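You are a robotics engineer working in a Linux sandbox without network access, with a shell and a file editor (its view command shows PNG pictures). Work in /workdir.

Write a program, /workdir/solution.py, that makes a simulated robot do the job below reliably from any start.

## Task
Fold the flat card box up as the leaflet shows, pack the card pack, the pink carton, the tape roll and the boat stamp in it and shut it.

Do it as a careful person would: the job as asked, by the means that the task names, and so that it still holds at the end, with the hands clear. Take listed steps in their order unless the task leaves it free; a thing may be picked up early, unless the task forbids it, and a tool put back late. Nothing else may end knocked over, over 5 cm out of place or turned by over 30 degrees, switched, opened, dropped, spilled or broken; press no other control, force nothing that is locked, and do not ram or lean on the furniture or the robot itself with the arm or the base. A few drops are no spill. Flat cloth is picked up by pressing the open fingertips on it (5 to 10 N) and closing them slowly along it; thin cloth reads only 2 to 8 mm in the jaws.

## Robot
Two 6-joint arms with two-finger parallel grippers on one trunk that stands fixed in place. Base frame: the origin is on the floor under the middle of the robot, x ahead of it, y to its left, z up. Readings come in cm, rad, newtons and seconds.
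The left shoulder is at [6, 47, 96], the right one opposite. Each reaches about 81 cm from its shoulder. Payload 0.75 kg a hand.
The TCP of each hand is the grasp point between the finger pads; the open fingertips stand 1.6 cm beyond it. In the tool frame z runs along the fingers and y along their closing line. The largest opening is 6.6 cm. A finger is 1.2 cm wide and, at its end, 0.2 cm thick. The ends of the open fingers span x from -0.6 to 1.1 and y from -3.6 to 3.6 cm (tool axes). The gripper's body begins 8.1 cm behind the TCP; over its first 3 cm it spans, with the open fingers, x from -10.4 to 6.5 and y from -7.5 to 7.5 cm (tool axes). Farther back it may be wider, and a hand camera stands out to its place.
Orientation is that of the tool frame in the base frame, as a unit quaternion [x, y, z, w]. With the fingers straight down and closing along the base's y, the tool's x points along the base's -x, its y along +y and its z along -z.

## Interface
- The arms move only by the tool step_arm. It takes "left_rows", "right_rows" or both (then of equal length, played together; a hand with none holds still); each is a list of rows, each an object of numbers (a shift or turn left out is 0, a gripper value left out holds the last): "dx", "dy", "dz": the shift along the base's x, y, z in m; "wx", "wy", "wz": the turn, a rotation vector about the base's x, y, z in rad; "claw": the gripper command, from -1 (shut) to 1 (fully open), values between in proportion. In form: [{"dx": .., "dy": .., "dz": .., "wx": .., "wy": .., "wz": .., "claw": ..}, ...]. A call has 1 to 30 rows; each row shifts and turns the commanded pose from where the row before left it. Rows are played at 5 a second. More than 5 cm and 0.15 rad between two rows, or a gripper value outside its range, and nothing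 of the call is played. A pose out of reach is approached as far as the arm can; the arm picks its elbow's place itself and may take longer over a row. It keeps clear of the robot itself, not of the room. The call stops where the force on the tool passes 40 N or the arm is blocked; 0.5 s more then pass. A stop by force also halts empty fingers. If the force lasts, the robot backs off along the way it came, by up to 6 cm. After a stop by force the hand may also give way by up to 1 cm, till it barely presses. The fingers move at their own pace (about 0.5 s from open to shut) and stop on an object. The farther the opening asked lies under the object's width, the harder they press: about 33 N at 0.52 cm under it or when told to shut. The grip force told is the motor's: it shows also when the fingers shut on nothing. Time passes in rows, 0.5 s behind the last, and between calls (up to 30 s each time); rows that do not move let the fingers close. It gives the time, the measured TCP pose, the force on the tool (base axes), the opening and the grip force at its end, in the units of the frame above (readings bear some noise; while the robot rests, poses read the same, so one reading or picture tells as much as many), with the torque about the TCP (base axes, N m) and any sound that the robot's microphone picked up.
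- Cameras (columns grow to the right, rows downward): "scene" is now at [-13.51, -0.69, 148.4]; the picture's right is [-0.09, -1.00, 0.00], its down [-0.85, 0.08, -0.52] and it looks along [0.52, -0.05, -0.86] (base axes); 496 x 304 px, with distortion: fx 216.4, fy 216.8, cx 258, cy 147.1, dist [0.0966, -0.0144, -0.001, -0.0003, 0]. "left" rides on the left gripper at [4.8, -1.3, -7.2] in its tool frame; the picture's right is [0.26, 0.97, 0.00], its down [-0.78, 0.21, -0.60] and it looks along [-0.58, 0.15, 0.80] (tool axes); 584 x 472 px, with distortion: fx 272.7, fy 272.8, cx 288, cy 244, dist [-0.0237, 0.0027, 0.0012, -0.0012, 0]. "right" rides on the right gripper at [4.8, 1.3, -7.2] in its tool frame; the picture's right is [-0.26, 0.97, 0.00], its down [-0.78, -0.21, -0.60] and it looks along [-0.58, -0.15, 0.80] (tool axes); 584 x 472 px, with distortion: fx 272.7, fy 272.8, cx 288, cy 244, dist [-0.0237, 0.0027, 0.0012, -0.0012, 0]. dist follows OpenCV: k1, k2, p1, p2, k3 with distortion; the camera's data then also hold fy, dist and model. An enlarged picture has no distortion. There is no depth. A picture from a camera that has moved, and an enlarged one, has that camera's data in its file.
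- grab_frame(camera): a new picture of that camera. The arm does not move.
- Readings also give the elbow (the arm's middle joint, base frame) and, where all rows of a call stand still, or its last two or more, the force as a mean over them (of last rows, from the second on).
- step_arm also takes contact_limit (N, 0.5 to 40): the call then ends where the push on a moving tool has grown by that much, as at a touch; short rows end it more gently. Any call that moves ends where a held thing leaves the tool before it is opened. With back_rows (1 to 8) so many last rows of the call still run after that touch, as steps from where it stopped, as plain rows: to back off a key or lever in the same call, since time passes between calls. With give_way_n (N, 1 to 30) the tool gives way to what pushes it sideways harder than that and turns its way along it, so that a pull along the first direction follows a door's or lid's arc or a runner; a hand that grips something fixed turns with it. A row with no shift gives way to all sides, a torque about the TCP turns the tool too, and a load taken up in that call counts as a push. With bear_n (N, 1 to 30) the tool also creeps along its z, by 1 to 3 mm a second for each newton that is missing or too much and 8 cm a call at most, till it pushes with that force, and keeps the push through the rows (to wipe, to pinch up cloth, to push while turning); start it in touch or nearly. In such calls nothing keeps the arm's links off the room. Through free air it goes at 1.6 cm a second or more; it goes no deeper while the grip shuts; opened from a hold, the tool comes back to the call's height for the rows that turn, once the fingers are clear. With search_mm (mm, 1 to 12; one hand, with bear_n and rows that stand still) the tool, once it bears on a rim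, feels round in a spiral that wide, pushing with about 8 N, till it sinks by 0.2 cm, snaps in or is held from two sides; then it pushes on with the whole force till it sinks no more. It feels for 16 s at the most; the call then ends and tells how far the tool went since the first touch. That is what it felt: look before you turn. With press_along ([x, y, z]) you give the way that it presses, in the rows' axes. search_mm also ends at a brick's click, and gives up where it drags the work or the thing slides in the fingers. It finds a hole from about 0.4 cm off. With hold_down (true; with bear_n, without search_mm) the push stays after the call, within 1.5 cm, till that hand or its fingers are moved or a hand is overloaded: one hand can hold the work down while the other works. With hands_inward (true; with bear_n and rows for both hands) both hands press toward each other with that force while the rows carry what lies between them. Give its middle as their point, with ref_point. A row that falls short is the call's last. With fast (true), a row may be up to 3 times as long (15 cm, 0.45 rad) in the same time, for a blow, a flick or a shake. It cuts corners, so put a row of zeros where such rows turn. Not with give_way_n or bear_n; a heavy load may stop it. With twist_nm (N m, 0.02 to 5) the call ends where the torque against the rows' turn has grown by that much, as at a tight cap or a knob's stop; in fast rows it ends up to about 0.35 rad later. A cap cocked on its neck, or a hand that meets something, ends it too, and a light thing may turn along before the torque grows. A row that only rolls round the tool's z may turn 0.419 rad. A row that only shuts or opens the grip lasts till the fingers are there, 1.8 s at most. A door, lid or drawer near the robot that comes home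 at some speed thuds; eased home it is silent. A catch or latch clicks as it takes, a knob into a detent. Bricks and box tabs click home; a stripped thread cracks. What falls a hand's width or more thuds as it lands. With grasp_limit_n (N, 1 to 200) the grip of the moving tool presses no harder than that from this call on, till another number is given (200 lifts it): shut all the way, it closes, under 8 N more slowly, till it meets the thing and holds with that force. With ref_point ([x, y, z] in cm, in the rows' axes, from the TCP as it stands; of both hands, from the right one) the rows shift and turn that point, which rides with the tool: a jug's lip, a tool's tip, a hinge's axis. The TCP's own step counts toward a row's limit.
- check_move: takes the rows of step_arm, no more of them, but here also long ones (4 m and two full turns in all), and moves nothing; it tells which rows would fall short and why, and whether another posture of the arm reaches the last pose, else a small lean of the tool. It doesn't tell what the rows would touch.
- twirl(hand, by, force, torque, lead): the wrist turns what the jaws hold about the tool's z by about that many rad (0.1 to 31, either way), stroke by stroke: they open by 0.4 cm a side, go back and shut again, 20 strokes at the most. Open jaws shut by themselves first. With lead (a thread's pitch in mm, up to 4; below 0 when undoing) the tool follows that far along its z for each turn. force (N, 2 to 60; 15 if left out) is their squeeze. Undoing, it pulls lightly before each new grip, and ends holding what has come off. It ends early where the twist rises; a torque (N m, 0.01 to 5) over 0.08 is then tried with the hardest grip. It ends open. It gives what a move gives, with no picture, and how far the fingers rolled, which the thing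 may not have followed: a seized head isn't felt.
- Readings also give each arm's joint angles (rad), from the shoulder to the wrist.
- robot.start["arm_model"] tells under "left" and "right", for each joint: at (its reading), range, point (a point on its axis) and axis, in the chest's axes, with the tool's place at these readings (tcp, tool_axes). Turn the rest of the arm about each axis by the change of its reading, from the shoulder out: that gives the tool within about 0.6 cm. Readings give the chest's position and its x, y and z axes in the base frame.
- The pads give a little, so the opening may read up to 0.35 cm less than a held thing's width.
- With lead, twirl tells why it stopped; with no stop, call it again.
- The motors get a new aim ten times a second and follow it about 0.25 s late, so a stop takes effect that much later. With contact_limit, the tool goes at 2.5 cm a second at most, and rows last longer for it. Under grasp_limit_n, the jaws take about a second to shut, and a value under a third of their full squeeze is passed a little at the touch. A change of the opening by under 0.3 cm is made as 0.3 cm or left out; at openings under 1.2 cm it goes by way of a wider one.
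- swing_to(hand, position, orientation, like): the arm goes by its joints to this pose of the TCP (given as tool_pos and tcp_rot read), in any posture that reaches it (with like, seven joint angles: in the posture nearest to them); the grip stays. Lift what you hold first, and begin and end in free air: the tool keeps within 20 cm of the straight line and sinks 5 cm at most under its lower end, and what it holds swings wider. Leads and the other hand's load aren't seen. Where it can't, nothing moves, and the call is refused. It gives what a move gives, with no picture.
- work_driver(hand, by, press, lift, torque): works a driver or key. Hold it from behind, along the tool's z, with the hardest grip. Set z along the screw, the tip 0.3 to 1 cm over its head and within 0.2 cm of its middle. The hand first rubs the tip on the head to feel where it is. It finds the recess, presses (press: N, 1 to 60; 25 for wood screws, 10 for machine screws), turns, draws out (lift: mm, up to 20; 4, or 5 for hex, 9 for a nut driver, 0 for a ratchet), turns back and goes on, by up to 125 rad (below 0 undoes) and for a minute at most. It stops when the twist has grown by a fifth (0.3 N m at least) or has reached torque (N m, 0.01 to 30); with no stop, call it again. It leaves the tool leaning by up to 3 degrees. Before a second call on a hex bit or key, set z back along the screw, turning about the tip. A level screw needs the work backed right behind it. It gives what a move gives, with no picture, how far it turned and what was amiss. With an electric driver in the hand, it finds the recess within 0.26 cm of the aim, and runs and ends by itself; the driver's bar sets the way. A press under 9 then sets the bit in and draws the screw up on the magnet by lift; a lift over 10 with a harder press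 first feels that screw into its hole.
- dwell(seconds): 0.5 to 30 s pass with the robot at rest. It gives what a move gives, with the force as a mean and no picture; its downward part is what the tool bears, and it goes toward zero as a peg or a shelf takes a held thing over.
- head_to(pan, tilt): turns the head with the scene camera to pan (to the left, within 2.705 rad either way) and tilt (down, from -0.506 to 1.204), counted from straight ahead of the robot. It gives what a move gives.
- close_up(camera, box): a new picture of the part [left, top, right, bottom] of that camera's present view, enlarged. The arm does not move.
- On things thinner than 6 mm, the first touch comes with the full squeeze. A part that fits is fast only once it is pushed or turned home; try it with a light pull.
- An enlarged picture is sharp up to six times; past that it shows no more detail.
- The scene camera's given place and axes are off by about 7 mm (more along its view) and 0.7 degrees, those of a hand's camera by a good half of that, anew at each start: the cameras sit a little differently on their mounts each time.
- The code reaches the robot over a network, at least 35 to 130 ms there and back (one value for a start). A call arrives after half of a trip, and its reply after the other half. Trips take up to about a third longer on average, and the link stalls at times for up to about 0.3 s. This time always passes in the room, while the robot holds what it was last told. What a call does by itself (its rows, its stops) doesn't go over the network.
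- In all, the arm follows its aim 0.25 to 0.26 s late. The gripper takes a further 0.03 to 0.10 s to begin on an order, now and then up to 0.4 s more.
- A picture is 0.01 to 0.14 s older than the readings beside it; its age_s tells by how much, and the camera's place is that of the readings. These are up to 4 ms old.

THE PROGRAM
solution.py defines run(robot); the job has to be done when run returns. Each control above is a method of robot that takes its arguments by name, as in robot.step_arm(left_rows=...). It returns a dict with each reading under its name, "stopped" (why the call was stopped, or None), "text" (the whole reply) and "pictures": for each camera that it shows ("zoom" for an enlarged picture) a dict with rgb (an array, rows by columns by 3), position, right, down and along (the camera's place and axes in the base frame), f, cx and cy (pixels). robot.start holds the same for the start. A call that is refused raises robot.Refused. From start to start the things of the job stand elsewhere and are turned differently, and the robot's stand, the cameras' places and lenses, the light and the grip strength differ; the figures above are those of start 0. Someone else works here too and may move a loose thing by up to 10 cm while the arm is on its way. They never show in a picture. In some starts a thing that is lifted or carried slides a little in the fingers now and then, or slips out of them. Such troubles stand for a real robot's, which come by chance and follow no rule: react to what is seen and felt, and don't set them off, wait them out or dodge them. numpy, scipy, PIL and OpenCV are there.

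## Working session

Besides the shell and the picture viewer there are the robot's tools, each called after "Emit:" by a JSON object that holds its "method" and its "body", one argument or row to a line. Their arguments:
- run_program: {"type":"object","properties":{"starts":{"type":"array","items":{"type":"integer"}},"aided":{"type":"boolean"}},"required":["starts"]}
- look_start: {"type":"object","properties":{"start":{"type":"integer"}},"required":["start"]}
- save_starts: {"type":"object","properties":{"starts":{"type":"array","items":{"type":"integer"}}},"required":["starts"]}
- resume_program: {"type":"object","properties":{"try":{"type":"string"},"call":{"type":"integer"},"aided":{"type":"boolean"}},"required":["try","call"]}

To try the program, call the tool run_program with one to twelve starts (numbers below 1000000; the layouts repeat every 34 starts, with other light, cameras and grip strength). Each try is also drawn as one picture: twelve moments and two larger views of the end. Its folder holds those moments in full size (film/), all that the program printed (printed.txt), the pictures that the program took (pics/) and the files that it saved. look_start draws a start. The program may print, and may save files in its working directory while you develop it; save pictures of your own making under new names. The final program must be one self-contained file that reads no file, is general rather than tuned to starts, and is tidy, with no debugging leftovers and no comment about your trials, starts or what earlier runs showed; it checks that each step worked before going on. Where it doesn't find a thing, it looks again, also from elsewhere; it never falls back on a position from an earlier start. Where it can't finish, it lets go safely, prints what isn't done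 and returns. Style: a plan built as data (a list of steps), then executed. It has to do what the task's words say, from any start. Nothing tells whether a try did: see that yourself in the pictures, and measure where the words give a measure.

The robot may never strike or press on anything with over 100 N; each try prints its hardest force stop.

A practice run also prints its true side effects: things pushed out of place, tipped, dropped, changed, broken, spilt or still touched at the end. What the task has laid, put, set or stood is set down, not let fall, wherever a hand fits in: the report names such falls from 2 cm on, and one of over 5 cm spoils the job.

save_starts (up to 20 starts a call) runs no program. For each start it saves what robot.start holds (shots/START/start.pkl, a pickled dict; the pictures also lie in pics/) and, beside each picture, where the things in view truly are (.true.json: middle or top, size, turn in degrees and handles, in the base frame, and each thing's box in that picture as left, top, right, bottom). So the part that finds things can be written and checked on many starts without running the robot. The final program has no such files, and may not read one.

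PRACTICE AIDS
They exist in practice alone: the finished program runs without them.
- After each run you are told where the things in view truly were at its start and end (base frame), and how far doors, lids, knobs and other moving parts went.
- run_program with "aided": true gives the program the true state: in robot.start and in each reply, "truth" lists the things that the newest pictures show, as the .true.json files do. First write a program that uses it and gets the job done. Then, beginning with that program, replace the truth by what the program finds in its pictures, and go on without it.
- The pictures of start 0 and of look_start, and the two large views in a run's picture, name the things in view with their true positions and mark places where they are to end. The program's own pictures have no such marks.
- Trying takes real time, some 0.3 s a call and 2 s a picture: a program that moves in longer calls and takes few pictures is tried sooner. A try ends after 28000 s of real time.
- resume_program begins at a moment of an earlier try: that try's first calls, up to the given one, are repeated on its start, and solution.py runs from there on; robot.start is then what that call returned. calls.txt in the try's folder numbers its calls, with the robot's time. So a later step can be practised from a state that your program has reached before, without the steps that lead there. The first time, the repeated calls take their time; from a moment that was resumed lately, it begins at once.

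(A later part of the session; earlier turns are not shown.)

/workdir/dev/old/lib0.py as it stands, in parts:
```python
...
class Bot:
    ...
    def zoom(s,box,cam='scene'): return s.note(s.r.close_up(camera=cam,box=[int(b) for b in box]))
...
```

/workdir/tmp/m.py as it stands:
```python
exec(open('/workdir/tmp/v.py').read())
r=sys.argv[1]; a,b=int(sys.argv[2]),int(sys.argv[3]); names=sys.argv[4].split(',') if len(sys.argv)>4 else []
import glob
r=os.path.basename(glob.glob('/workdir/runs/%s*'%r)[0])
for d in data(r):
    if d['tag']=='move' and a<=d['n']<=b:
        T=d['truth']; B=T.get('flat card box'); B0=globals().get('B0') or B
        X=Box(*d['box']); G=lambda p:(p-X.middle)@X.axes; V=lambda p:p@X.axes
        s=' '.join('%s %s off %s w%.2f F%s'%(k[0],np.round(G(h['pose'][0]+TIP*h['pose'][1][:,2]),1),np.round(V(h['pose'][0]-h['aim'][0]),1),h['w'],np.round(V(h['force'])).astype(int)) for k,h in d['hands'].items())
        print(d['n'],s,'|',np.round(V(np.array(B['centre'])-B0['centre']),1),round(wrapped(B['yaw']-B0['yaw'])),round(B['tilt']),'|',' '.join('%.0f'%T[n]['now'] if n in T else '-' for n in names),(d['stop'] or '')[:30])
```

View /workdir/start0/pics/000_scene.png

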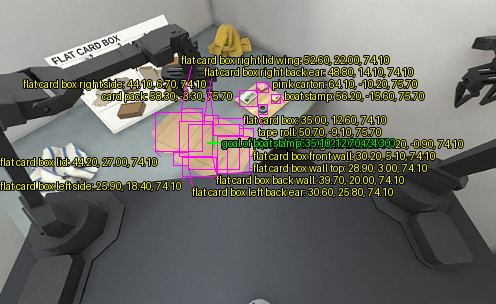

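```bash
cd /workdir; ls runs | head -8; ls runs/001*/pics runs/002*/pics | head -50; python3 tmp/m.py 067_start3 474 530 "front wall,wall top,inner wall" | cut -c1-150
```

```text
003_start0
004_start0
005_start0
006_start0
007_start0
008_start0
009_start0
010_start0
475 r [ -0.2 -17.8   3.8] off [ 0.3  0.5 -0.1] w0.00 F[-2 -5  3] | [0. 0. 0.] 0 0 | -1 1 1 
476 l [-19.6  21.5  21.4] off [-15.3  20.8  15.5] w0.00 F[-4  3 -3] | [0. 0. 0.] 0 0 | -1 1 1 
477 l [-4.  -0.4  5.8] off [-0.1 -0.4 -0.4] w0.00 F[0 0 2] | [0. 0. 0.] 0 0 | -1 1 1 
481 l [-3.8  0.1  2.7] off [ 0.2  0.1 -0. ] w0.00 F[-5  3  3] | [0. 0. 0.] 0 0 | -1 1 1 
482 l [-4.  -0.1  0.7] off [-0.  -0.1 -0. ] w0.00 F[-4  3  3] | [0. 0. 0.] 0 0 | -1 1 1 
483 l [-4.2  0.   0. ] off [-0.2  0.1 -0.7] w0.00 F[ 1  2 19] | [ 0.   0.  -0.1] 0 0 | -0 1 1 
484 r [ -0.7 -17.9   0.1] off [-0.1  0.4  0.2] w0.00 F[-2 -3  3] | [ 0.   0.  -0.1] 0 0 | -0 1 1 
485 r [ -0.7 -18.2  -2.1] off [-0.1  0.  -0. ] w0.00 F[-2 -3  5] | [ 0.   0.  -0.1] 0 0 | -0 1 1 
486 r [ -0.5 -16.   -2.2] off [ 0.1 -0.2 -0.1] w0.00 F[-3 -8  4] | [ 0.   0.  -0.1] 0 0 | -0 0 0 
487 r [ -0.3 -15.3   1.6] off [ 0.3 -0.1  0.2] w0.00 F[ 1  1 -7] | [ 0.1  0.1 -0.1] 1 0 | 14 8 7 
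488 r [ -0.4 -14.4   3.7] off [ 0.2 -0.7 -0.3] w0.00 F[ 0 -6 -4] | [ 0.1  0.1 -0.1] 1 0 | 23 13 11 
489 r [ -0.4 -13.9   4.2] off [ 0.2 -0.2  0.2] w0.00 F[ 2 -8 -1] | [ 0.1  0.1 -0.1] 1 0 | 25 17 14 
490 r [ -0.4 -11.9   5.6] off [ 0.2 -0.1 -0.4] w0.00 F[-2 -9  1] | [ 0.1  0.1 -0.1] 1 0 | 30 40 12 
491 r [ -0.4 -11.8   5.6] off [ 0.2 -0.  -0.3] w0.00 F[-1 -8 -1] | [ 0.1  0.1 -0.1] 1 0 | 32 40 11 
492 r [-0.5 -9.6  7.5] off [-0.5 -0.1  0. ] w0.00 F[ -4 -10   0] | [ 0.1  0.1 -0.1] 1 0 | 54 33 8 
493 r [-0.5 -9.6  7.5] off [-0.5 -0.1  0. ] w0.00 F[-4 -9  2] | [ 0.1  0.1 -0.1] 1 0 | 54 33 8 
494 r [-0.4 -9.5  7.5] off [-0.4 -0.   0. ] w0.00 F[ -5 -10   4] | [ 0.1  0.1 -0.1] 1 0 | 54 34 8 
495 r [ 0.9 -7.6  7.7] off [ 0.9 -0.4 -0.1] w0.00 F[ -5 -12   3] | [ 0.1  0.1 -0.1] 1 0 | 68 33 8 
496 r [ 0.9 -7.4  7.8] off [ 0.9 -0.2 -0.1] w0.00 F[ -3 -12   2] | [ 0.1  0.1 -0.1] 1 0 | 70 32 7 
497 r [ 0.6 -7.3  7.8] off [ 0.6 -0.1 -0.1] w0.00 F[-1 -8  2] | [ 0.1  0.1 -0.1] 1 0 | 72 31 7 
498 r [ 0.1 -5.5  7.6] off [ 0.1 -0.2 -0.1] w0.00 F[ -4 -13   2] | [ 0.1  0.1 -0.1] 1 0 | 87 30 6 
499 r [ 0.1 -5.2  7.3] off [ 0.1 -0.2  0.2] w1.78 F[ -2 -12   5] | [ 0.1  0.1 -0.1] 1 0 | 92 37 8 
500 r [ 0.1 -5.   6.4] off [0.1 0.2 0.1] w3.67 F[2 1 8] | [ 0.1  0.1 -0.1] 1 0 | 93 53 12 
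501 r [ 0.1 -5.5  5.6] off [0.1 0.2 0.3] w5.57 F[ 4 14  2] | [ 0.1  0.1 -0.1] 1 0 | 90 68 14 
502 r [ 0.1 -5.3  4.1] off [ 0.1  0.2 -0.1] w5.28 F[-4 -7  9] | [ 0.1  0.1 -0.1] 1 0 | 89 87 14 
503 r [ 0.1 -5.1  4. ] off [ 0.1 -0.1  0.2] w4.30 F[ -4 -11  12] | [ 0.1  0.1 -0.1] 1 0 | 86 90 15 
504 r [ 0.2 -5.1  3.7] off [0.1 0.  0.5] w4.15 F[ 1  0 20] | [ 0.1  0.1 -0.1] 1 0 | 87 82 29 
505 r [ 0.2 -5.1  3.1] off [ 0.2  0.  -0.1] w3.98 F[ 2  5 14] | [ 0.2  0.2 -0.1] 1 0 | 90 64 58 
506 r [ 0.  -6.   0.7] off [ 0.  -0.8 -1.6] w3.72 F[-2 -6  4] | [ 0.1  0.1 -0.1] 1 0 | 88 90 62 
507 r [ 0.  -5.8  1. ] off [ 0.  -0.6 -1.3] w3.77 F[-2 -2 -3] | [ 0.1  0.1 -0.1] 1 0 | 87 86 61 
508 r [ 0.  -5.6  1.2] off [ 0.  -0.4 -1. ] w3.79 F[ 3 10 -7] | [ 0.1  0.1 -0.1] 1 0 | 87 83 60 
509 r [ 0.  -5.5  1.4] off [-0.  -0.2 -0.1] w3.48 F[ 4 12  1] | [ 0.1  0.  -0.1] 1 0 | 86 82 60 
510 r [ 0.4 -5.7  0.4] off [ 0.4 -0.2 -0. ] w3.00 F[ 2 10  6] | [ 0.1  0.  -0.1] 1 0 | 88 88 65 
511 r [ 0.4 -6.   0.5] off [ 0.3 -0.  -0. ] w2.18 F[ 4 17  2] | [ 0.1  0.  -0.1] 1 0 | 88 87 75 
512 r [ 0.5 -6.6  0.5] off [ 0.4 -0.2 -0. ] w0.84 F[ 1 12  1] | [ 0.1  0.  -0.1] 1 0 | 90 71 109 
513 l [-4.3  0.6  5.4] off [-0.2  0.5 -0.6] w0.00 F[ 0  0 -5] | [0.3 0.  0. ] 1 0 | 90 71 109 
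514 l [-3.5 -6.1 19.2] off [ 2.9  0.4 11.3] w1.20 F[-4  5  0] | [ 0.4 -0.1  0. ] 0 0 | 90 71 109 
515 l [-5.9 -5.5  7.9] off [0.6 0.5 0.1] w1.20 F[ 1 -1  4] | [ 0.4 -0.1  0. ] 0 0 | 90 71 109 
516 l [-6.5 -6.3  7.4] off [ 0.1 -0.1 -0. ] w1.20 F[ 7 -7 -4] | [ 0.5 -0.1  0. ] 0 0 | 90 71 109 
517 l [-6.6 -6.2  5.6] off [-0.1  0.   0.2] w1.20 F[-2  1  2] | [ 0.5 -0.1  0. ] 0 0 | 90 71 109 
518 l [-6.5 -6.3  5.5] off [ 0.  -0.1  0.1] w1.20 F[ 1 -1  3] | [ 0.5 -0.1  0. ] 0 0 | 90 71 109 
519 l [-6.7 -6.1  5.2] off [-0.1  0.1 -0.2] w1.20 F[-4  4  2] | [ 0.5 -0.1  0. ] 0 1 | 90 71 109 
520 l [-6.4 -6.1  5.3] off [ 0.1  0.1 -0. ] w1.20 F[-2  1 -1] | [ 0.5 -0.1  0. ] 0 1 | 90 71 109 
521 l [-6.6 -5.9  4.5] off [-0.2  0.3 -0.9] w1.15 F[ 2 -3 13] | [ 0.6 -0.1  0.1] 0 1 | 90 71 109 
522 r [ 1.5 -7.2  0.5] off [ 0.6 -0.4 -0.1] w2.52 F[ 4 11 -3] | [ 0.6 -0.1  0. ] 0 0 | 90 81 98 
523 r [ 1.8 -7.4  5.4] off [ 0.8 -0.6 -0.2] w2.52 F[ 0  1 -6] | [ 0.6 -0.3  0. ] -1 0 | 90 82 97 
524 r [ 3.1 -7.9  8.3] off [ 0.9 -0.5 -0.1] w2.52 F[ 0  0 -5] | [ 0.6 -0.3  0. ] -1 0 | 90 82 97 
525 l [-8.  -4.4 10.5] off [ 0.   0.3 -0.5] w1.20 F[ 6 -7 -4] | [ 0.5 -0.1 -0.1] -2 0 | 89 81 98 
526 l [-17.7  35.2  21.6] off [-0.   4.1  1.3] w6.55 F[ 4  1 -1] | [ 0.5 -0.1 -0.1] -2 0 | 89 81 98 
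527 l [-18.   31.2  19. ] off [-0.7  1.  -1.4] w6.55 F[1 0 3] | [ 0.5 -0.1 -0.1] -2 0 | 89 81 98 
528 r [  6.7 -29.8  21. ] off [2.3 4.8 0.5] w6.53 F[6 4 1] | [ 0.5 -0.1 -0.1] -2 0 | 89 81 98 
529 r [  4.3 -34.3  20.8] off [-0.2  0.1  0.2] w6.53 F[5 3 0] | [ 0.5 -0.1 -0.1] -2 0 | 89 81 98 ls: cannot access 'runs/001*/pics': No such file or directory
ls: cannot access 'runs/002*/pics': No such file or directory
```

```bash
cd /workdir; python3 tmp/m.py 067_start5 499 532 "front wall,wall top,inner wall" | cut -c1-150; python3 tmp/m.py 067_start8 470 530 "front wall,wall top,inner wall" | cut -c1-150 | head -48; ls runs/003_start0/pics runs/004_start0/pics | head -30
```

```text
499 l [-4.  -0.   0.7] off [-0. -0. -0.] w0.00 F[ 1 -1  3] | [0. 0. 0.] 0 0 | 1 -0 0 
500 l [-4.4  0.1  0.1] off [-0.4  0.2 -0.6] w0.00 F[ 0  2 17] | [0. 0. 0.] 0 0 | 1 -0 0 
501 r [ -0.7 -18.2   0. ] off [-0.1  0.1  0.1] w0.00 F[-2 -5  4] | [ 0.  -0.1  0. ] 0 0 | 1 -0 0 
502 r [ -0.6 -18.2  -2.1] off [-0.   0.1  0. ] w0.00 F[-3 -3  5] | [ 0.  -0.1  0. ] 0 0 | 1 -0 0 
503 r [ -0.5 -15.9  -2.2] off [ 0.1 -0.1 -0.2] w0.00 F[-2 -9  6] | [ 0.  -0.1  0. ] 0 0 | 0 -0 0 
504 r [ -0.3 -15.2   1.5] off [ 0.3 -0.   0.1] w0.00 F[ 1 -1 -8] | [0.1 0.  0. ] 1 0 | 14 8 7 
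505 r [ -0.3 -14.2   3.8] off [ 0.3 -0.4 -0.2] w0.00 F[-1 -3 -6] | [0.1 0.  0. ] 1 0 | 27 12 10 
506 r [ -0.3 -13.8   4.2] off [ 0.3 -0.1  0.2] w0.00 F[ 0 -4 -4] | [0.1 0.  0. ] 1 0 | 30 12 10 
507 r [ -0.4 -11.9   5.9] off [ 0.2 -0.1 -0.1] w0.00 F[ -4 -12   5] | [0.1 0.1 0. ] 1 0 | 40 22 14 
508 r [-0.2 -9.7  7.4] off [-0.2 -0.2 -0.1] w0.00 F[ -5 -11   3] | [0.1 0.1 0. ] 1 0 | 62 16 8 
509 r [ 0.5 -7.5  7.7] off [ 0.5 -0.3 -0.1] w0.00 F[ -4 -11   2] | [0.1 0.1 0. ] 1 0 | 78 16 8 
510 r [ 0.5 -7.2  7.7] off [ 0.5  0.1 -0.1] w0.00 F[ -4 -11   3] | [0.1 0.1 0. ] 1 0 | 80 16 7 
511 r [ 0.5 -7.1  7.7] off [ 0.5  0.1 -0.1] w0.00 F[-4 -6  4] | [0.1 0.1 0. ] 1 0 | 80 16 7 
512 r [ 0.9 -5.6  7.3] off [ 0.9 -0.4 -0.4] w0.00 F[ -4 -13   3] | [0.1 0.1 0. ] 1 0 | 92 16 7 
513 r [ 0.9 -5.4  7.3] off [ 0.9 -0.2 -0.4] w0.00 F[ -5 -13   3] | [0.1 0.1 0. ] 1 0 | 94 16 7 
514 r [ 0.9 -5.4  7.3] off [ 0.9 -0.2 -0.4] w0.00 F[-3 -8  1] | [0.1 0.1 0. ] 1 0 | 94 16 7 
515 r [ 1.  -5.3  7.2] off [ 0.9 -0.3  0. ] w1.74 F[ -4 -14   3] | [0.2 0.2 0. ] 1 0 | 97 22 11 
516 r [ 1.  -5.1  7.1] off [ 0.9 -0.1 -0. ] w1.74 F[ -3 -12   4] | [0.2 0.2 0. ] 1 0 | 98 23 11 
517 r [ 1. -5.  7.] off [ 0.9 -0.  -0.1] w1.78 F[ -2 -13   4] | [0.2 0.2 0. ] 1 0 | 99 24 11 
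518 r [ 0.8 -5.2  6.1] off [ 0.7  0.  -0.2] w3.66 F[3 5 7] | [0.2 0.2 0. ] 1 0 | 100 43 12 
519 r [ 0.8 -5.2  6.1] off [ 0.7  0.  -0.2] w3.66 F[3 2 7] | [0.2 0.2 0. ] 1 0 | 100 43 12 
520 r [ 0.8 -5.2  6.1] off [ 0.7  0.  -0.2] w3.66 F[1 1 7] | [0.2 0.2 0. ] 1 0 | 100 44 12 
521 r [ 0.7 -5.5  5.6] off [0.7 0.3 0.3] w5.59 F[ 4 12  4] | [0.2 0.2 0. ] 1 0 | 102 53 11 
522 r [ 0.7 -5.5  5.5] off [0.7 0.3 0.3] w5.59 F[4 8 7] | [0.2 0.2 0. ] 1 0 | 102 54 11 
523 r [ 0.7 -5.5  5.5] off [0.6 0.3 0.3] w5.59 F[ 5 13  6] | [0.2 0.2 0. ] 1 0 | 101 54 11 
524 r [ 0.8 -5.2  5.2] off [0.8 0.4 1.1] w5.29 F[ -4 -17  23] | [0.2 0.2 0. ] 1 0 | 102 55 13 
525 r [ 0.8 -5.2  5.2] off [0.8 0.4 1. ] w5.33 F[ 0 -6 24] | [0.2 0.2 0. ] 1 0 | 102 56 13 
526 r [ 0.8 -5.2  5.2] off [0.8 0.3 1. ] w5.37 F[ -1 -12  23] | [0.2 0.2 0. ] 1 0 | 102 56 13 
527 r [ 0.8 -4.8  5. ] off [0.8 0.1 1.2] w4.11 F[ -2 -13  24] | [0.2 0.2 0. ] 1 0 | 101 60 13 
528 r [ 0.8 -4.8  5. ] off [0.8 0.2 1.2] w4.07 F[ -1 -13  25] | [0.2 0.2 0. ] 1 0 | 101 61 13 
529 r [ 0.8 -4.8  5. ] off [0.8 0.2 1.2] w4.03 F[ 5 -1 27] | [0.2 0.2 0. ] 1 0 | 101 61 13 
530 r [ 0.8 -4.7  5. ] off [0.8 0.3 1.8] w4.00 F[ 6  0 39] | [0.2 0.2 0. ] 1 0 | 101 62 13 
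531 r [ 0.8 -4.8  5. ] off [0.8 0.2 1.8] w4.07 F[ 0 -2  5] | [0.2 0.2 0. ] 1 0 | 100 63 11 stopped in row 1 (right hand):
532 r [ 0.9 -4.9  5.1] off [ 0.1 -0.1  0.1] w6.55 F[1 3 2] | [0.3 0.6 0. ] 3 0 | 100 64 10 
470 l [-6.4 -6.   5.3] off [-0.6 -0.5  0.7] w4.10 F[-3  5  2] | [0. 0. 0.] 0 0 | 4 23 -1 
471 l [-6.9 -5.8  5.5] off [-0.9 -0.5 -0. ] w4.10 F[ 7 -9 -5] | [0. 0. 0.] 0 0 | 4 23 -1 
472 l [-7.6 -5.3  8.4] off [-0.7 -0.5  0. ] w4.10 F[ 7 -8 -4] | [0. 0. 0.] 0 0 | 4 23 -1 
473 l [-8.6 -4.6 12.3] off [-0.6 -0.5  0.1] w4.10 F[ 4 -6 -3] | [0. 0. 0.] 0 0 | 4 23 -1 
474 l [-20.4  35.1  22.3] off [-1.   1.9  2. ] w6.60 F[ 6 -1  2] | [0. 0. 0.] 0 0 | 4 23 -1 
475 l [-20.8  32.8  19.8] off [-1.7  0.5 -0.6] w6.60 F[1 0 3] | [0. 0. 0.] 0 0 | 4 23 -1 
476 r [  4.4 -29.7  20.6] off [1.7 2.9 0.1] w6.60 F[5 4 1] | [0. 0. 0.] 0 0 | 4 23 -1 
477 r [  2.3 -33.2  20. ] off [-0.6 -0.7 -0.5] w6.60 F[5 3 2] | [0. 0. 0.] 0 0 | 4 23 -1 
481 r [  0.3 -18.    3.6] off [ 0.9  0.2 -0.3] w0.00 F[-4 -5  4] | [0. 0. 0.] 0 0 | 4 23 -1 
482 l [-19.7  20.1  22. ] off [-15.7  19.4  16. ] w0.00 F[-3  4 -1] | [0. 0. 0.] 0 0 | 4 23 -1 
483 l [-3.7 -0.5  5.9] off [ 0.3 -0.7 -0.1] w0.00 F[0 0 3] | [0. 0. 0.] 0 0 | 4 23 -1 
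487 l [-2.8  2.9  2.5] off [ 1.1  2.7 -0.2] w0.00 F[ 2 -1  3] | [0. 0. 0.] 0 0 | 4 23 -1 
488 l [-2.5  1.6  0.6] off [ 1.4  1.5 -0.1] w0.00 F[-3  3  4] | [0. 0. 0.] 0 0 | 4 23 -1 
489 l [-2.5 -0.4  1.6] off [ 1.4 -0.4  0.8] w0.00 F[-3  1  3] | [0. 0. 0.] 0 0 | 4 23 -1 
490 l [-4.1 -1.   1.3] off [-0.1 -0.9  0.5] w0.00 F[-4  3  4] | [0. 0. 0.] 0 0 | 4 23 -1 
491 l [-4.7 -0.4  0.7] off [-0.7 -0.4 -0.1] w0.00 F[-6  4  3] | [0. 0. 0.] 0 0 | 4 23 -1 
492 l [-4.7 -0.5  0.5] off [-0.  -0.  -0.2] w0.00 F[ 0  1 18] | [0. 0. 0.] 0 0 | 4 23 -1 
493 r [ -0.4 -17.9   0. ] off [0.2 0.4 0.1] w0.00 F[-2 -4  4] | [0. 0. 0.] 0 0 | 4 23 -1 
494 r [ -0.6 -18.2  -2. ] off [-0.   0.   0.1] w0.00 F[-2 -4  3] | [0. 0. 0.] 0 0 | 4 23 -1 
495 r [ -0.6 -15.8  -2. ] off [0.1 0.  0. ] w0.00 F[-2 -5  4] | [ 0.  -0.1  0. ] 0 0 | 4 23 -1 
496 r [ -0.5 -15.2   1.5] off [0.1 0.  0.2] w0.00 F[ 4  4 -5] | [ 0.  -0.1  0. ] 0 0 | 4 23 -1 
497 r [ -0.5 -14.1   4. ] off [ 0.1 -0.3 -0.1] w0.00 F[-2 -4 -5] | [ 0.  -0.1  0. ] 0 0 | 13 32 3 
498 r [ -0.3 -12.1   5.6] off [ 0.3 -0.3 -0.3] w0.00 F[ -6 -10   2] | [ 0.1 -0.1  0. ] 0 0 | 21 47 8 
499 r [ -0.4 -11.9   5.7] off [ 0.3 -0.1 -0.2] w0.00 F[-4 -7  0] | [ 0.1 -0.1  0. ] 0 0 | 23 47 8 
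500 r [ 0.5 -9.7  7.5] off [ 0.5 -0.3  0. ] w0.00 F[ -4 -10   2] | [0.1 0.  0. ] 0 0 | 40 47 8 
501 r [ 0.2 -9.6  7.5] off [ 0.2 -0.1  0. ] w0.00 F[ -4 -11   1] | [0.1 0.  0. ] 0 0 | 41 47 8 
502 r [ 0.3 -7.2  8. ] off [ 0.3 -0.   0.1] w0.00 F[ -4 -11   1] | [0.1 0.  0. ] 0 0 | 58 47 8 
503 r [ 0.3 -5.3  7.8] off [ 0.3 -0.   0.1] w0.00 F[ -4 -11   2] | [0.1 0.  0. ] 0 0 | 72 48 8 
504 r [ 0.3 -4.9  7.3] off [0.2 0.1 0.2] w1.80 F[ -4 -11   3] | [0.1 0.  0. ] 0 0 | 82 49 9 
505 r [ 0.2 -5.   6.5] off [0.2 0.3 0.1] w3.70 F[1 3 6] | [0.1 0.  0. ] 0 0 | 91 48 14 
506 r [ 0.1 -5.6  5.3] off [0.1 0.2 0.1] w5.62 F[2 5 8] | [0.1 0.  0. ] 0 0 | 89 66 13 
507 r [ 0.1 -5.5  4.5] off [0.1 0.1 0.3] w5.35 F[-3 -6 10] | [0.1 0.  0. ] 0 0 | 88 79 14 
508 r [ 0.1 -4.9  4.2] off [0.1 0.1 0.4] w4.30 F[-2 -5 12] | [0.1 0.  0. ] 0 0 | 88 79 19 
509 r [ 0.1 -4.8  3.5] off [0.1 0.3 0.3] w4.05 F[ 3  8 14] | [0.1 0.  0. ] 0 0 | 91 63 47 
510 r [ 0.1 -5.   3.2] off [0.1 0.1 0.1] w4.05 F[ 3  7 12] | [0. 0. 0.] 0 0 | 91 59 58 
511 r [-0.1 -6.   1.5] off [-0.1 -0.8 -0.8] w3.75 F[3 4 6] | [0. 0. 0.] 0 0 | 88 89 63 
512 r [-0.1 -5.8  1.4] off [-0.1 -0.6 -0.9] w3.75 F[2 6 2] | [0. 0. 0.] 0 0 | 88 89 62 
513 r [-0.1 -5.8  1.4] off [-0.1 -0.6 -0.9] w3.75 F[ 0 -3  1] | [0. 0. 0.] 0 0 | 88 89 60 
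514 r [ 0.  -5.3  1.6] off [ 0.  -0.   0.2] w3.48 F[-2 -2  2] | [0. 0. 0.] 0 0 | 87 87 55 
515 r [ 0.6 -5.2  0.9] off [0.5 0.3 0.4] w2.95 F[-2  1  7] | [0. 0. 0.] 0 0 | 89 93 58 
516 r [ 0.8 -5.7  0.3] off [ 0.7 -0.2 -0.2] w2.90 F[-4 -4  3] | [0. 0. 0.] 0 0 | 88 94 65 
517 r [ 0.8 -5.7  0.3] off [ 0.7 -0.2 -0.2] w2.90 F[-3 -2  4] | [0. 0. 0.] 0 0 | 88 94 65 
518 r [ 1.  -5.8  0.8] off [0.9 0.1 0.3] w2.05 F[1 3 1] | [-0.1 -0.1  0. ] 0 0 | 88 75 89 stopped in row 2 (right hand):
519 r [ 1.  -5.8  0.8] off [0.9 0.1 0.3] w2.02 F[1 3 1] | [-0.1 -0.1  0. ] 0 0 | 88 77 86 stopped in row 1 (right hand):
520 r [ 0.2 -5.9  0.4] off [ 0.2  0.  -0.1] w2.00 F[-2 -6  2] | [-0.1 -0.1  0. ] 0 0 | 88 80 87 
521 r [ 0.2 -6.3  0.5] off [ 0.2  0.  -0. ] w0.82 F[ 5 14  0] | [-0.1 -0.1  0. ] 0 0 | 90 70 110 
522 l [-5.3 -1.1  5.7] off [-0.7 -0.6 -0.7] w0.00 F[-1  0 -6] | [-0.3 -0.1  0.1] 0 0 | 90 71 109 
523 l [-7.7 -8.3 16.3] off [-1.1 -1.9  8.3] w1.20 F[ 5 -5 -2] | [-0.3 -0.1  0.1] 0 0 | 90 71 109 
runs/003_start0/pics:
000_left.json
000_left.png
000_right.json
000_right.png
000_scene.json
000_scene.png
003_scene.json
003_scene.png
005_scene.json
005_scene.png
006_zoom.json
006_zoom.png
008_zoom.json
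008_zoom.png
009_zoom.json
009_zoom.png

runs/004_start0/pics:
000_left.json
000_left.png
000_right.json
000_right.png
000_scene.json
000_scene.png
003_zoom.json
003_zoom.png
004_zoom.json
004_zoom.png
005_zoom.json
```

View /workdir/runs/003_start0/pics/006_zoom.png

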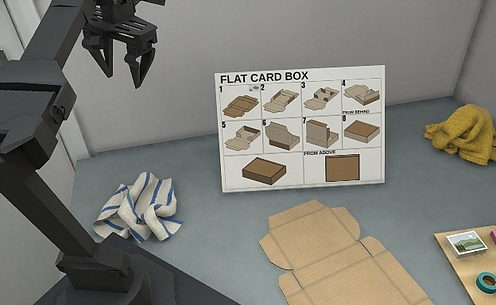

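```bash
cd /workdir; python3 -c "
from PIL import Image
a=Image.open('runs/003_start0/pics/008_zoom.png'); b=Image.open('runs/003_start0/pics/009_zoom.png'); print(a.size,b.size)
c=Image.new('RGB',(1000,1230)); c.paste(a.resize((992,608),Image.LANCZOS),(0,0)); c.paste(b.resize((992,608),Image.LANCZOS),(0,612)); c.save('tmp/a.png')"
```

```text
(496, 305) (496, 305)
```

View /workdir/tmp/a.png

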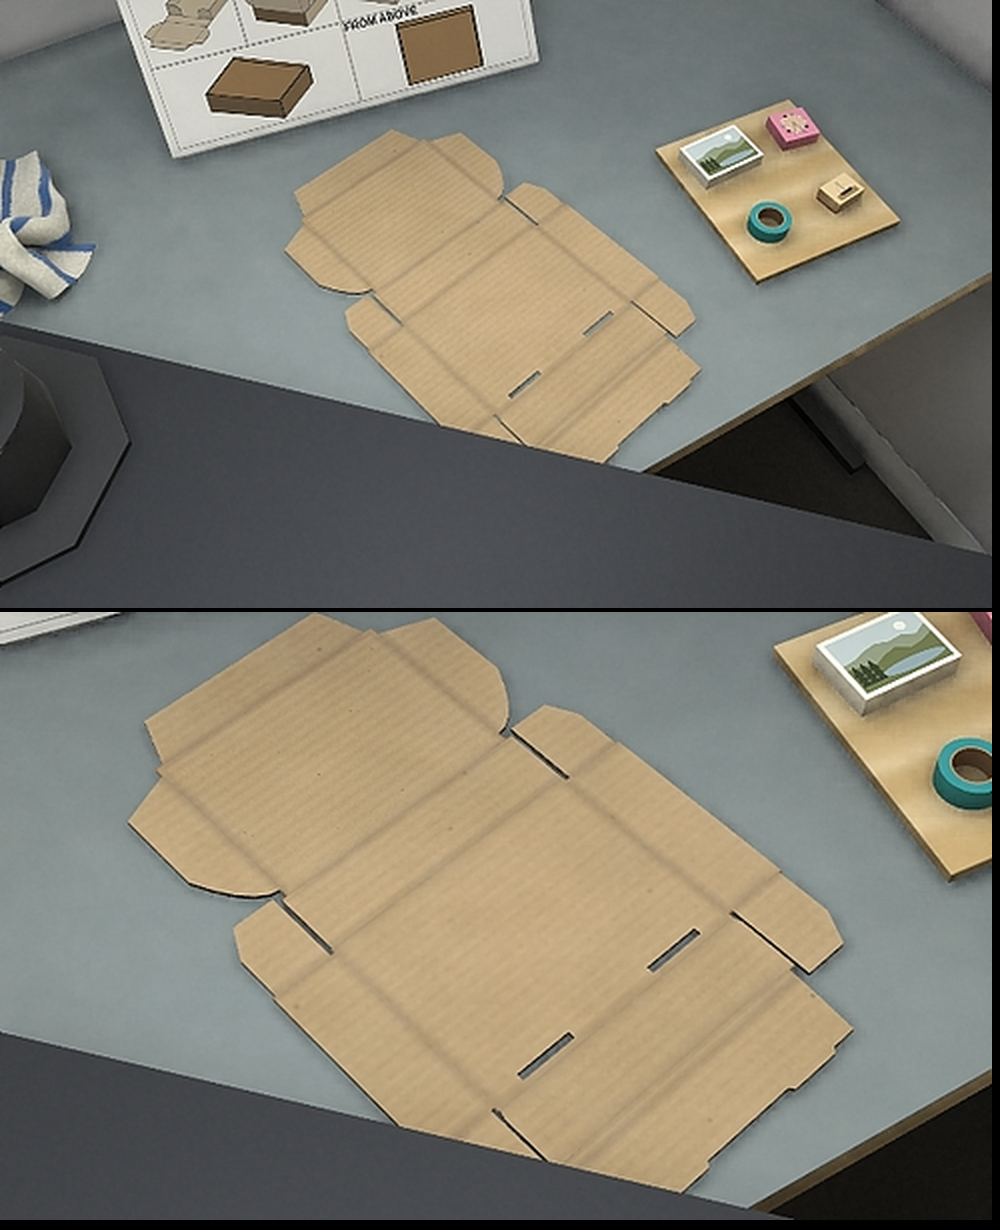

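```bash
cd /workdir; ls runs/004_start0/pics/*zoom.png; python3 -c "
from PIL import Image; import glob
F=sorted(glob.glob('runs/004_start0/pics/*zoom.png'))[:9]
c=Image.new('RGB',(1488,915))
for i,f in enumerate(F): c.paste(Image.open(f).resize((496,305)),(496*(i%3),305*(i//3)))
c.save('tmp/a.png')"
```

```text
runs/004_start0/pics/003_zoom.png
runs/004_start0/pics/004_zoom.png
runs/004_start0/pics/005_zoom.png
```

View /workdir/tmp/a.png

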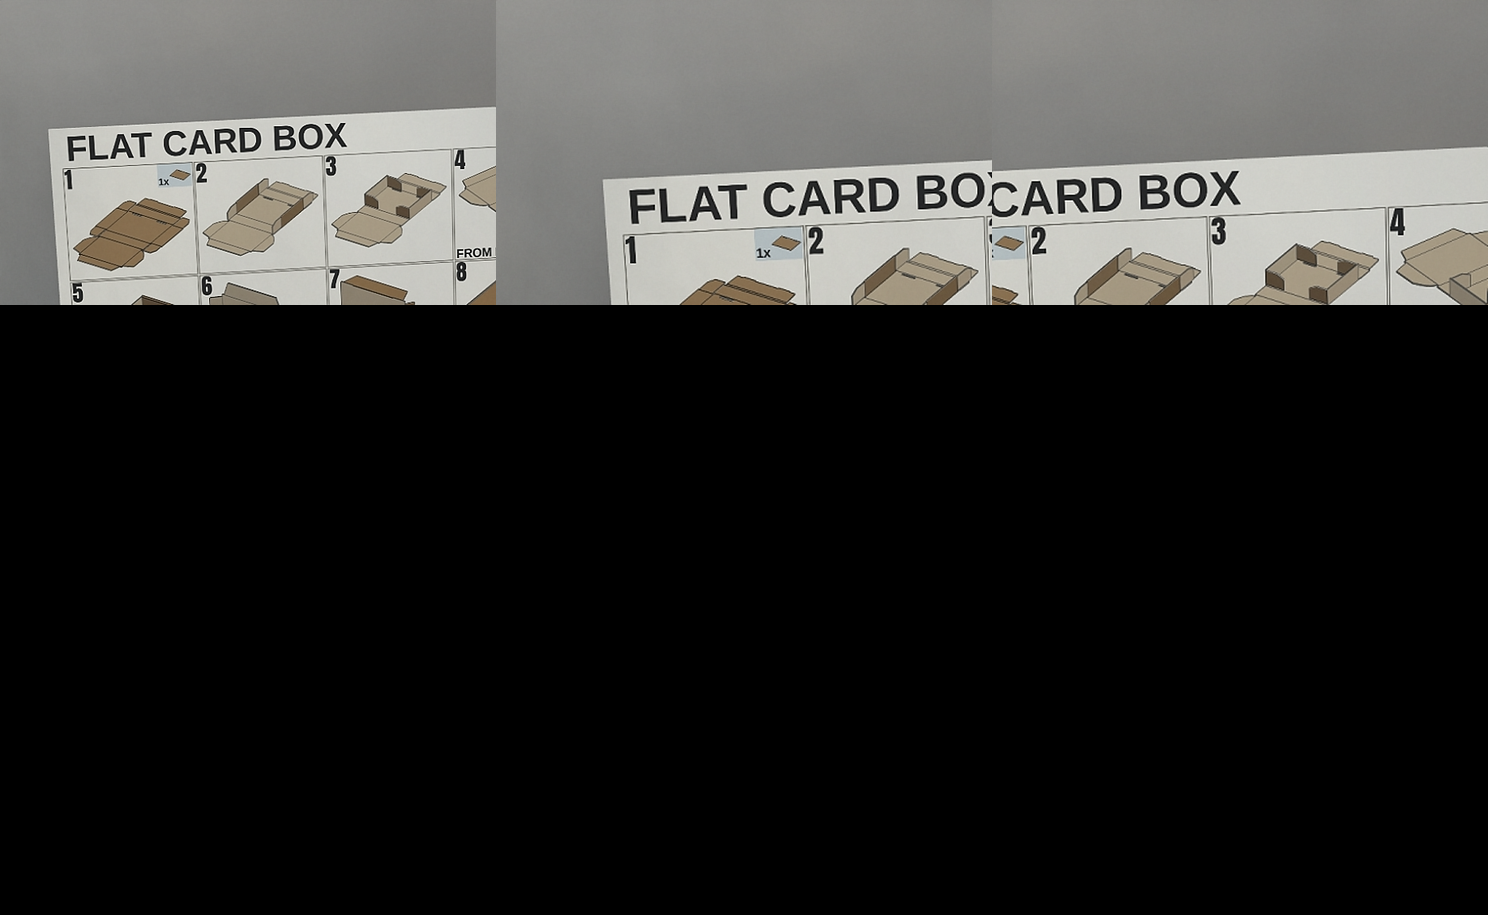

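```bash
cd /workdir; N="front wall,wall top,inner wall,right side,left side,right front ear,left front ear"; for a in "5 507 531" "3 492 512" "8 497 521"; do set -- $a; python3 tmp/m.py 067_start$1 $2 $3 "$N" | awk 'NR%2==1' | sed 's/off.*F/F/; s/|.*|/|/' | cut -c1-150; echo; done; grep -n "STEP\|look" runs/067_start8/log.txt | sed -n 20,34p | cut -c1-150
```

```text
507 r [ -0.4 -11.9   5.9] F[ -4 -12   5] | 40 22 14 80 78 93 92 
509 r [ 0.5 -7.5  7.7] F[ -4 -11   2] | 78 16 8 80 78 93 92 
511 r [ 0.5 -7.1  7.7] F[-4 -6  4] | 80 16 7 80 78 93 92 
513 r [ 0.9 -5.4  7.3] F[ -5 -13   3] | 94 16 7 80 78 113 107 
515 r [ 1.  -5.3  7.2] F[ -4 -14   3] | 97 22 11 79 75 139 125 
517 r [ 1. -5.  7.] F[ -2 -13   4] | 99 24 11 77 73 144 130 
519 r [ 0.8 -5.2  6.1] F[3 2 7] | 100 43 12 73 71 136 131 
521 r [ 0.7 -5.5  5.6] F[ 4 12  4] | 102 53 11 71 69 139 139 
523 r [ 0.7 -5.5  5.5] F[ 5 13  6] | 101 54 11 70 70 139 139 
525 r [ 0.8 -5.2  5.2] F[ 0 -6 24] | 102 56 13 73 73 144 145 
527 r [ 0.8 -4.8  5. ] F[ -2 -13  24] | 101 60 13 75 75 148 148 
529 r [ 0.8 -4.8  5. ] F[ 5 -1 27] | 101 61 13 76 76 149 149 
531 r [ 0.8 -4.8  5. ] F[ 0 -2  5] | 100 63 11 76 76 150 150 stopped in row 1 (right hand):

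492 r [-0.5 -9.6  7.5] F[ -4 -10   0] | 54 33 8 82 79 92 91 
494 r [-0.4 -9.5  7.5] F[ -5 -10   4] | 54 34 8 82 79 92 91 
496 r [ 0.9 -7.4  7.8] F[ -3 -12   2] | 70 32 7 82 79 92 91 
498 r [ 0.1 -5.5  7.6] F[ -4 -13   2] | 87 30 6 82 79 92 91 
500 r [ 0.1 -5.   6.4] F[2 1 8] | 93 53 12 81 79 111 106 
502 r [ 0.1 -5.3  4.1] F[-4 -7  9] | 89 87 14 91 91 107 108 
504 r [ 0.2 -5.1  3.7] F[ 1  0 20] | 87 82 29 92 92 104 104 
506 r [ 0.  -6.   0.7] F[-2 -6  4] | 88 90 62 89 89 89 89 
508 r [ 0.  -5.6  1.2] F[ 3 10 -7] | 87 83 60 89 89 89 89 
510 r [ 0.4 -5.7  0.4] F[ 2 10  6] | 88 88 65 89 89 89 89 
512 r [ 0.5 -6.6  0.5] F[ 1 12  1] | 90 71 109 88 88 90 90 

497 r [ -0.5 -14.1   4. ] F[-2 -4 -5] | 13 32 3 80 79 90 92 
499 r [ -0.4 -11.9   5.7] F[-4 -7  0] | 23 47 8 80 79 90 92 
501 r [ 0.2 -9.6  7.5] F[ -4 -11   1] | 41 47 8 80 79 90 92 
503 r [ 0.3 -5.3  7.8] F[ -4 -11   2] | 72 48 8 80 79 90 92 
505 r [ 0.2 -5.   6.5] F[1 3 6] | 91 48 14 80 80 98 98 
507 r [ 0.1 -5.5  4.5] F[-3 -6 10] | 88 79 14 87 87 104 105 
509 r [ 0.1 -4.8  3.5] F[ 3  8 14] | 91 63 47 90 90 108 107 
511 r [-0.1 -6.   1.5] F[3 4 6] | 88 89 63 89 89 89 89 
513 r [-0.1 -5.8  1.4] F[ 0 -3  1] | 88 89 60 89 89 89 89 
515 r [ 0.6 -5.2  0.9] F[-2  1  7] | 89 93 58 89 89 90 91 
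517 r [ 0.8 -5.7  0.3] F[-3 -2  4] | 88 94 65 90 89 90 90 
519 r [ 1.  -5.8  0.8] F[1 3 1] | 88 77 86 88 88 89 89 stopped in row 1 (right hand):
521 r [ 0.2 -6.3  0.5] F[ 5 14  0] | 90 70 110 88 88 90 90 

52:  look 384 0.72 [35.6 10.5] 38 err [-0.7 -0.2] -0 rs:85(80) rbe:96 ls:77
53:STEP roll the front wall and lock its tabs 384
57:  look 398 0.73 [36.1  3.7] 4 err [-0.6 -0.2] 0 rs:83 ls:78
58:  look 402 0.73 [36.1  3.7] 4 err [-0.6 -0.2] 0 rs:83 ls:78
62:  look 418 0.72 [36.3 -0.5] -19 err [-0.6 -0.2] 1 rs:85(80) ls:78
66:  look 480 0.71 [34.4 -0.9] -19 err [-0.6 -0.2] 0 fw:4 wt:14(23) iw:13(-1)
67:STEP roll the front wall and lock its tabs 480
73:  look 541 0.68 [34.2 -1.2] -19 err [-0.6 -0.3] 0 fw:85(89) wt:92(83) iw:95
74:STEP raise the back wall 541
78:  look 558 0.70 [34.7  1.3] -17 err [-0.6 -0.2] 1 wt:93(83)
81:  look 583 0.70 [34.7  1.6] -17 err [-0.6 -0.2] 1 bw:6 lid:29(25)
82:STEP raise the back wall 583
85:  look 605 0.70 [34.6  1.6] -16 err [-0.6 -0.2] 1 bw:5(10) lid:36(29) flap:1(12)
86:STEP raise the back wall 605
89:  look 629 0.70 [34.8  1.6] -16 err [-0.5 -0.3] 1 wt:95(86) bw:6(10) lid:39(32) flap:3(12)
```

```bash
cd /workdir; grep -h "heard" runs/*/log.txt | cut -c1-80 | sed 's/SOUND [0-9]*//' | sort | uniq -c | sort -rn | head; N="back wall,lid,lid flap"; python3 tmp/m.py 067_start8 559 580 "$N" | cut -c1-150; grep -n -A5 "STEP raise" runs/067_start3/log.txt | cut -c1-150; sed -n 74,82p runs/067_start8/log.txt | cut -c1-150
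```

```text
      2 heard: click, click
      2     heard: click, click
560 l [-3.6 25.8 14.8] off [-0.7 -1.6 -1. ] w5.50 F[-6  0  1] | [0. 0. 0.] 0 0 | 4 -2 0 
561 r [  6.4 -11.8  13.7] off [ 5.3 -5.   1.8] w2.98 F[-5 -8 -1] | [0. 0. 0.] 0 0 | 4 -2 0 
562 r [ 5.2 -8.8 11. ] off [ 4.1 -1.9 -0.9] w2.98 F[-6 -9  1] | [0. 0. 0.] 0 0 | 4 -2 0 
566 r [ 1.4 -6.6  8.1] off [0.1 0.4 0.4] w2.98 F[-2 -2  2] | [0. 0. 0.] 0 0 | 4 -2 0 
567 r [ 1.6 -6.8  5.8] off [0.2 0.2 0.1] w2.98 F[0 2 2] | [0. 0. 0.] 0 0 | 4 -2 0 
568 r [ 1.2 -7.3  5.5] off [-0.1 -0.2 -0.3] w2.98 F[-5 -9  1] | [0. 0. 0.] 0 0 | 4 -2 0 
569 r [ 1.4 -7.   5.9] off [ 0.  -0.   0.1] w2.98 F[ 2  2 -3] | [0. 0. 0.] 0 0 | 4 -2 0 
570 r [ 0.1 -6.1  2.1] off [0.1 0.4 0.1] w0.85 F[2 2 4] | [-0.1  0.3  0.7] 1 6 | 4 -2 0 
571 r [-0.5 -7.   2. ] off [-0.4  0.3  0.1] w0.85 F[ 5  9 -5] | [-1.  -0.6  3. ] 4 27 | 4 -1 0 
572 l [-1.9 19.9 10.4] off [1.  1.4 1. ] w5.60 F[-3 12 16] | [ 0.  -1.8  0.3] 4 2 | 4 59 15 
573 r [-0.  -6.1  2.1] off [-0.   0.4  0.1] w0.85 F[ -5 -10   1] | [-0.2  0.3  1.1] 1 7 | 4 26 10 
574 l [-1.7  6.5 14.3] off [ 1.2  2.  -0.7] w0.20 F[-10  10  -1] | [ 0.9 -0.   1.3] -1 9 | 4 65 8 
575 l [-3.  21.2 16.6] off [-0.   0.3 -0.3] w3.00 F[ 0 -1 -6] | [-0.1  0.3  1. ] 1 7 | 4 29 8 
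576 r [ 1.9 -7.   6.8] off [0.2 0.1 0.1] w1.95 F[ 0  0 -5] | [-0.1  0.3  0. ] 0 0 | 4 25 8 
577 r [ 3.  -7.4 13.7] off [-0.1 -0.1  0. ] w1.95 F[ 1  1 -6] | [-0.1  0.3  0. ] 0 0 | 4 25 8 
578 l [-15.4  31.4  21.9] off [0.3 0.1 1.2] w6.60 F[ 5  2 -1] | [-0.1  0.3  0. ] 0 0 | 9 25 8 
579 r [  3.6 -31.8  20.9] off [-0.   2.2  0.5] w6.58 F[5 4 1] | [-0.1  0.3  0. ] 0 0 | 9 25 8 
580 r [  2.1 -34.3  20.2] off [-1.7 -0.3 -0.3] w6.58 F[4 3 1] | [-0.1  0.3  0. ] 0 0 | 9 25 8 
87:STEP raise the back wall 700
88-   cost 0.36 [0.3  0.06 0.  ] ((30, 1), (-3, 0, -1))
89-   confirm 0.60
90-  look 725 0.67 [34.6  1.9] -26 err [0.9 0.3] 1 bw:29 lid:4
91-STEP bend the left lid wing 725
92-   cost 0.30 [0.2 0.1 0. ] ((1.7, -65, -1, 20), (-3, 2, 15, 225, 0))
STEP raise the back wall 541
  bring [34.58  1.63] -17 cost 0.36
   carry right 0.006248206652349596 2 2 [(0.39, 'left'), (0.01, 'left'), (0.14, 'right'), (0.01, 'right')]
   confirm 0.54
  look 558 0.70 [34.7  1.3] -17 err [-0.6 -0.2] 1 wt:93(83)
   cost 0.32 [0.2  0.06 0.24] ((20, 1), (-3, 0, -1))
   confirm 0.65
  look 583 0.70 [34.7  1.6] -17 err [-0.6 -0.2] 1 bw:6 lid:29(25)
STEP raise the back wall 583
```

```bash
cd /workdir; sed -n 22,60p runs/067_start5/log.txt | cut -c1-140; grep -n -A7 "STEP fold in the right front" runs/067_start3/log.txt | cut -c1-140 | head -14
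```

```text
  bring [36.42  6.72] -55 cost 0.18
   carry right 0.13827893159055382 3 3 [(0.14, 'right')]
   confirm 0.70
  look 147 0.69 [35.   7.2] -53 err [0.3 0.3] 1 rs:49 ls:22
   cost 0.18 [0.08 0.1  0.  ] ((3, 30, 25, 0, -1), (-3, 4, 15, 90, 135))
   confirm 0.69
  look 179 0.73 [35.   7.2] -54 err [0.4 0.3] 0 rs:82 rfe:-26 rbe:-27 ls:22
STEP stand up the left side 179
   cost 0.38 [0.28 0.1  0.  ] ((3, 15, 25, 15, 1), (3, -4, 15, 225, 45))
   confirm 0.81
  look 216 0.74 [34.9  6.8] -54 err [0.4 0.3] 1 rs:82 ls:80 lfe:-20 lbe:-21
STEP fold in the right front ear 216
   cost 0.05 [0.   0.05 0.  ] ((0, 0, 1), (-5, 10, 0, 0, 135))
   confirm 0.66
  look 256 0.75 [34.8  6.9] -55 err [0.4 0.4] 0 rs:83 rfe:92 ls:80
STEP fold in the left back ear 256
   cost 0.35 [0.3  0.05 0.  ] ((30, 0, -1), (5, -10, 0, 0, 0))
   confirm 0.68
  look 291 0.74 [35.   6.7] -56 err [0.4 0.3] 0 rs:83 ls:80 lbe:41
STEP fold in the left back ear 291
   cost 0.15 [0.1  0.05 0.  ] ((10, 0, 1), (5, -10, 0, 0, 0))
   confirm 0.67
  look 331 0.74 [34.8  6.7] -55 err [0.4 0.3] 0 rs:82 ls:80 lbe:36
STEP fold in the left back ear 331
   cost 0.15 [0.1  0.05 0.  ] ((10, 0, -1), (5, -10, 0, 0, 0))
   confirm 0.70
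  look 366 0.74 [34.7  6.5] -55 err [0.4 0.4] -0 rs:82 ls:80 lbe:93
STEP fold in the left front ear 366
  bring [37.48 10.61] 41 cost 0.16
   carry left 0.4691254900427476 10 10 [(0.47, 'left')]
   confirm 0.72
  look 382 0.73 [36.8 10.2] 38 err [0.3 0.3] 0 rs:81 ls:81 lfe:-19(-35)
   cost 0.11 [0.06 0.05 0.  ] ((0, 0, 1), (5, 10, 0, 0, 45))
   confirm 0.70
  look 419 0.75 [36.8 10.3] 39 err [0.3 0.4] 1 rs:82 ls:78 lfe:91
STEP fold in the right back ear 419
   cost 0.14 [0.   0.14 0.  ] ((0, 0, -1), (-5, -14, 0, 0, 0))
   confirm 0.73
  look 455 0.75 [36.7 10.3] 39 err [0.3 0.4] -0 rs:82 rbe:95 ls:78
37:STEP fold in the right front ear 245
38-   cost 0.07 [0.02 0.05 0.  ] ((0, 0, 1), (-5, 10, 0, 0, 135))
39-   confirm 0.70
40-   STOP 267 stopped in row 1 (right hand): the force on the tool passed its limit at 40 N (the reading
41-  TROUBLE the right hand was stopped
42-  look 283 0.75 [35.8 10.2] -61 err [0.9 0.2] 1 rs:82 rfe:26 ls:81
43-  look 287 0.75 [35.8 10.2] -61 err [0.9 0.2] 1 rs:82 rfe:26 ls:81
44:STEP fold in the right front ear 287
45-  bring [36.63  6.93] -55 cost 0.08
46-   carry left 0.0 2 2 [(0.0, 'left'), (0.16, 'right')]
47-   confirm 0.75
48-  look 302 0.74 [36.7  7.3] -55 err [1.  0.3] 0 rs:82 ls:80
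49-   cost 0.10 [0.05 0.05 0.  ] ((0, 0, 1), (-5, 10, 0, 0, 135))
50-   confirm 0.72
```

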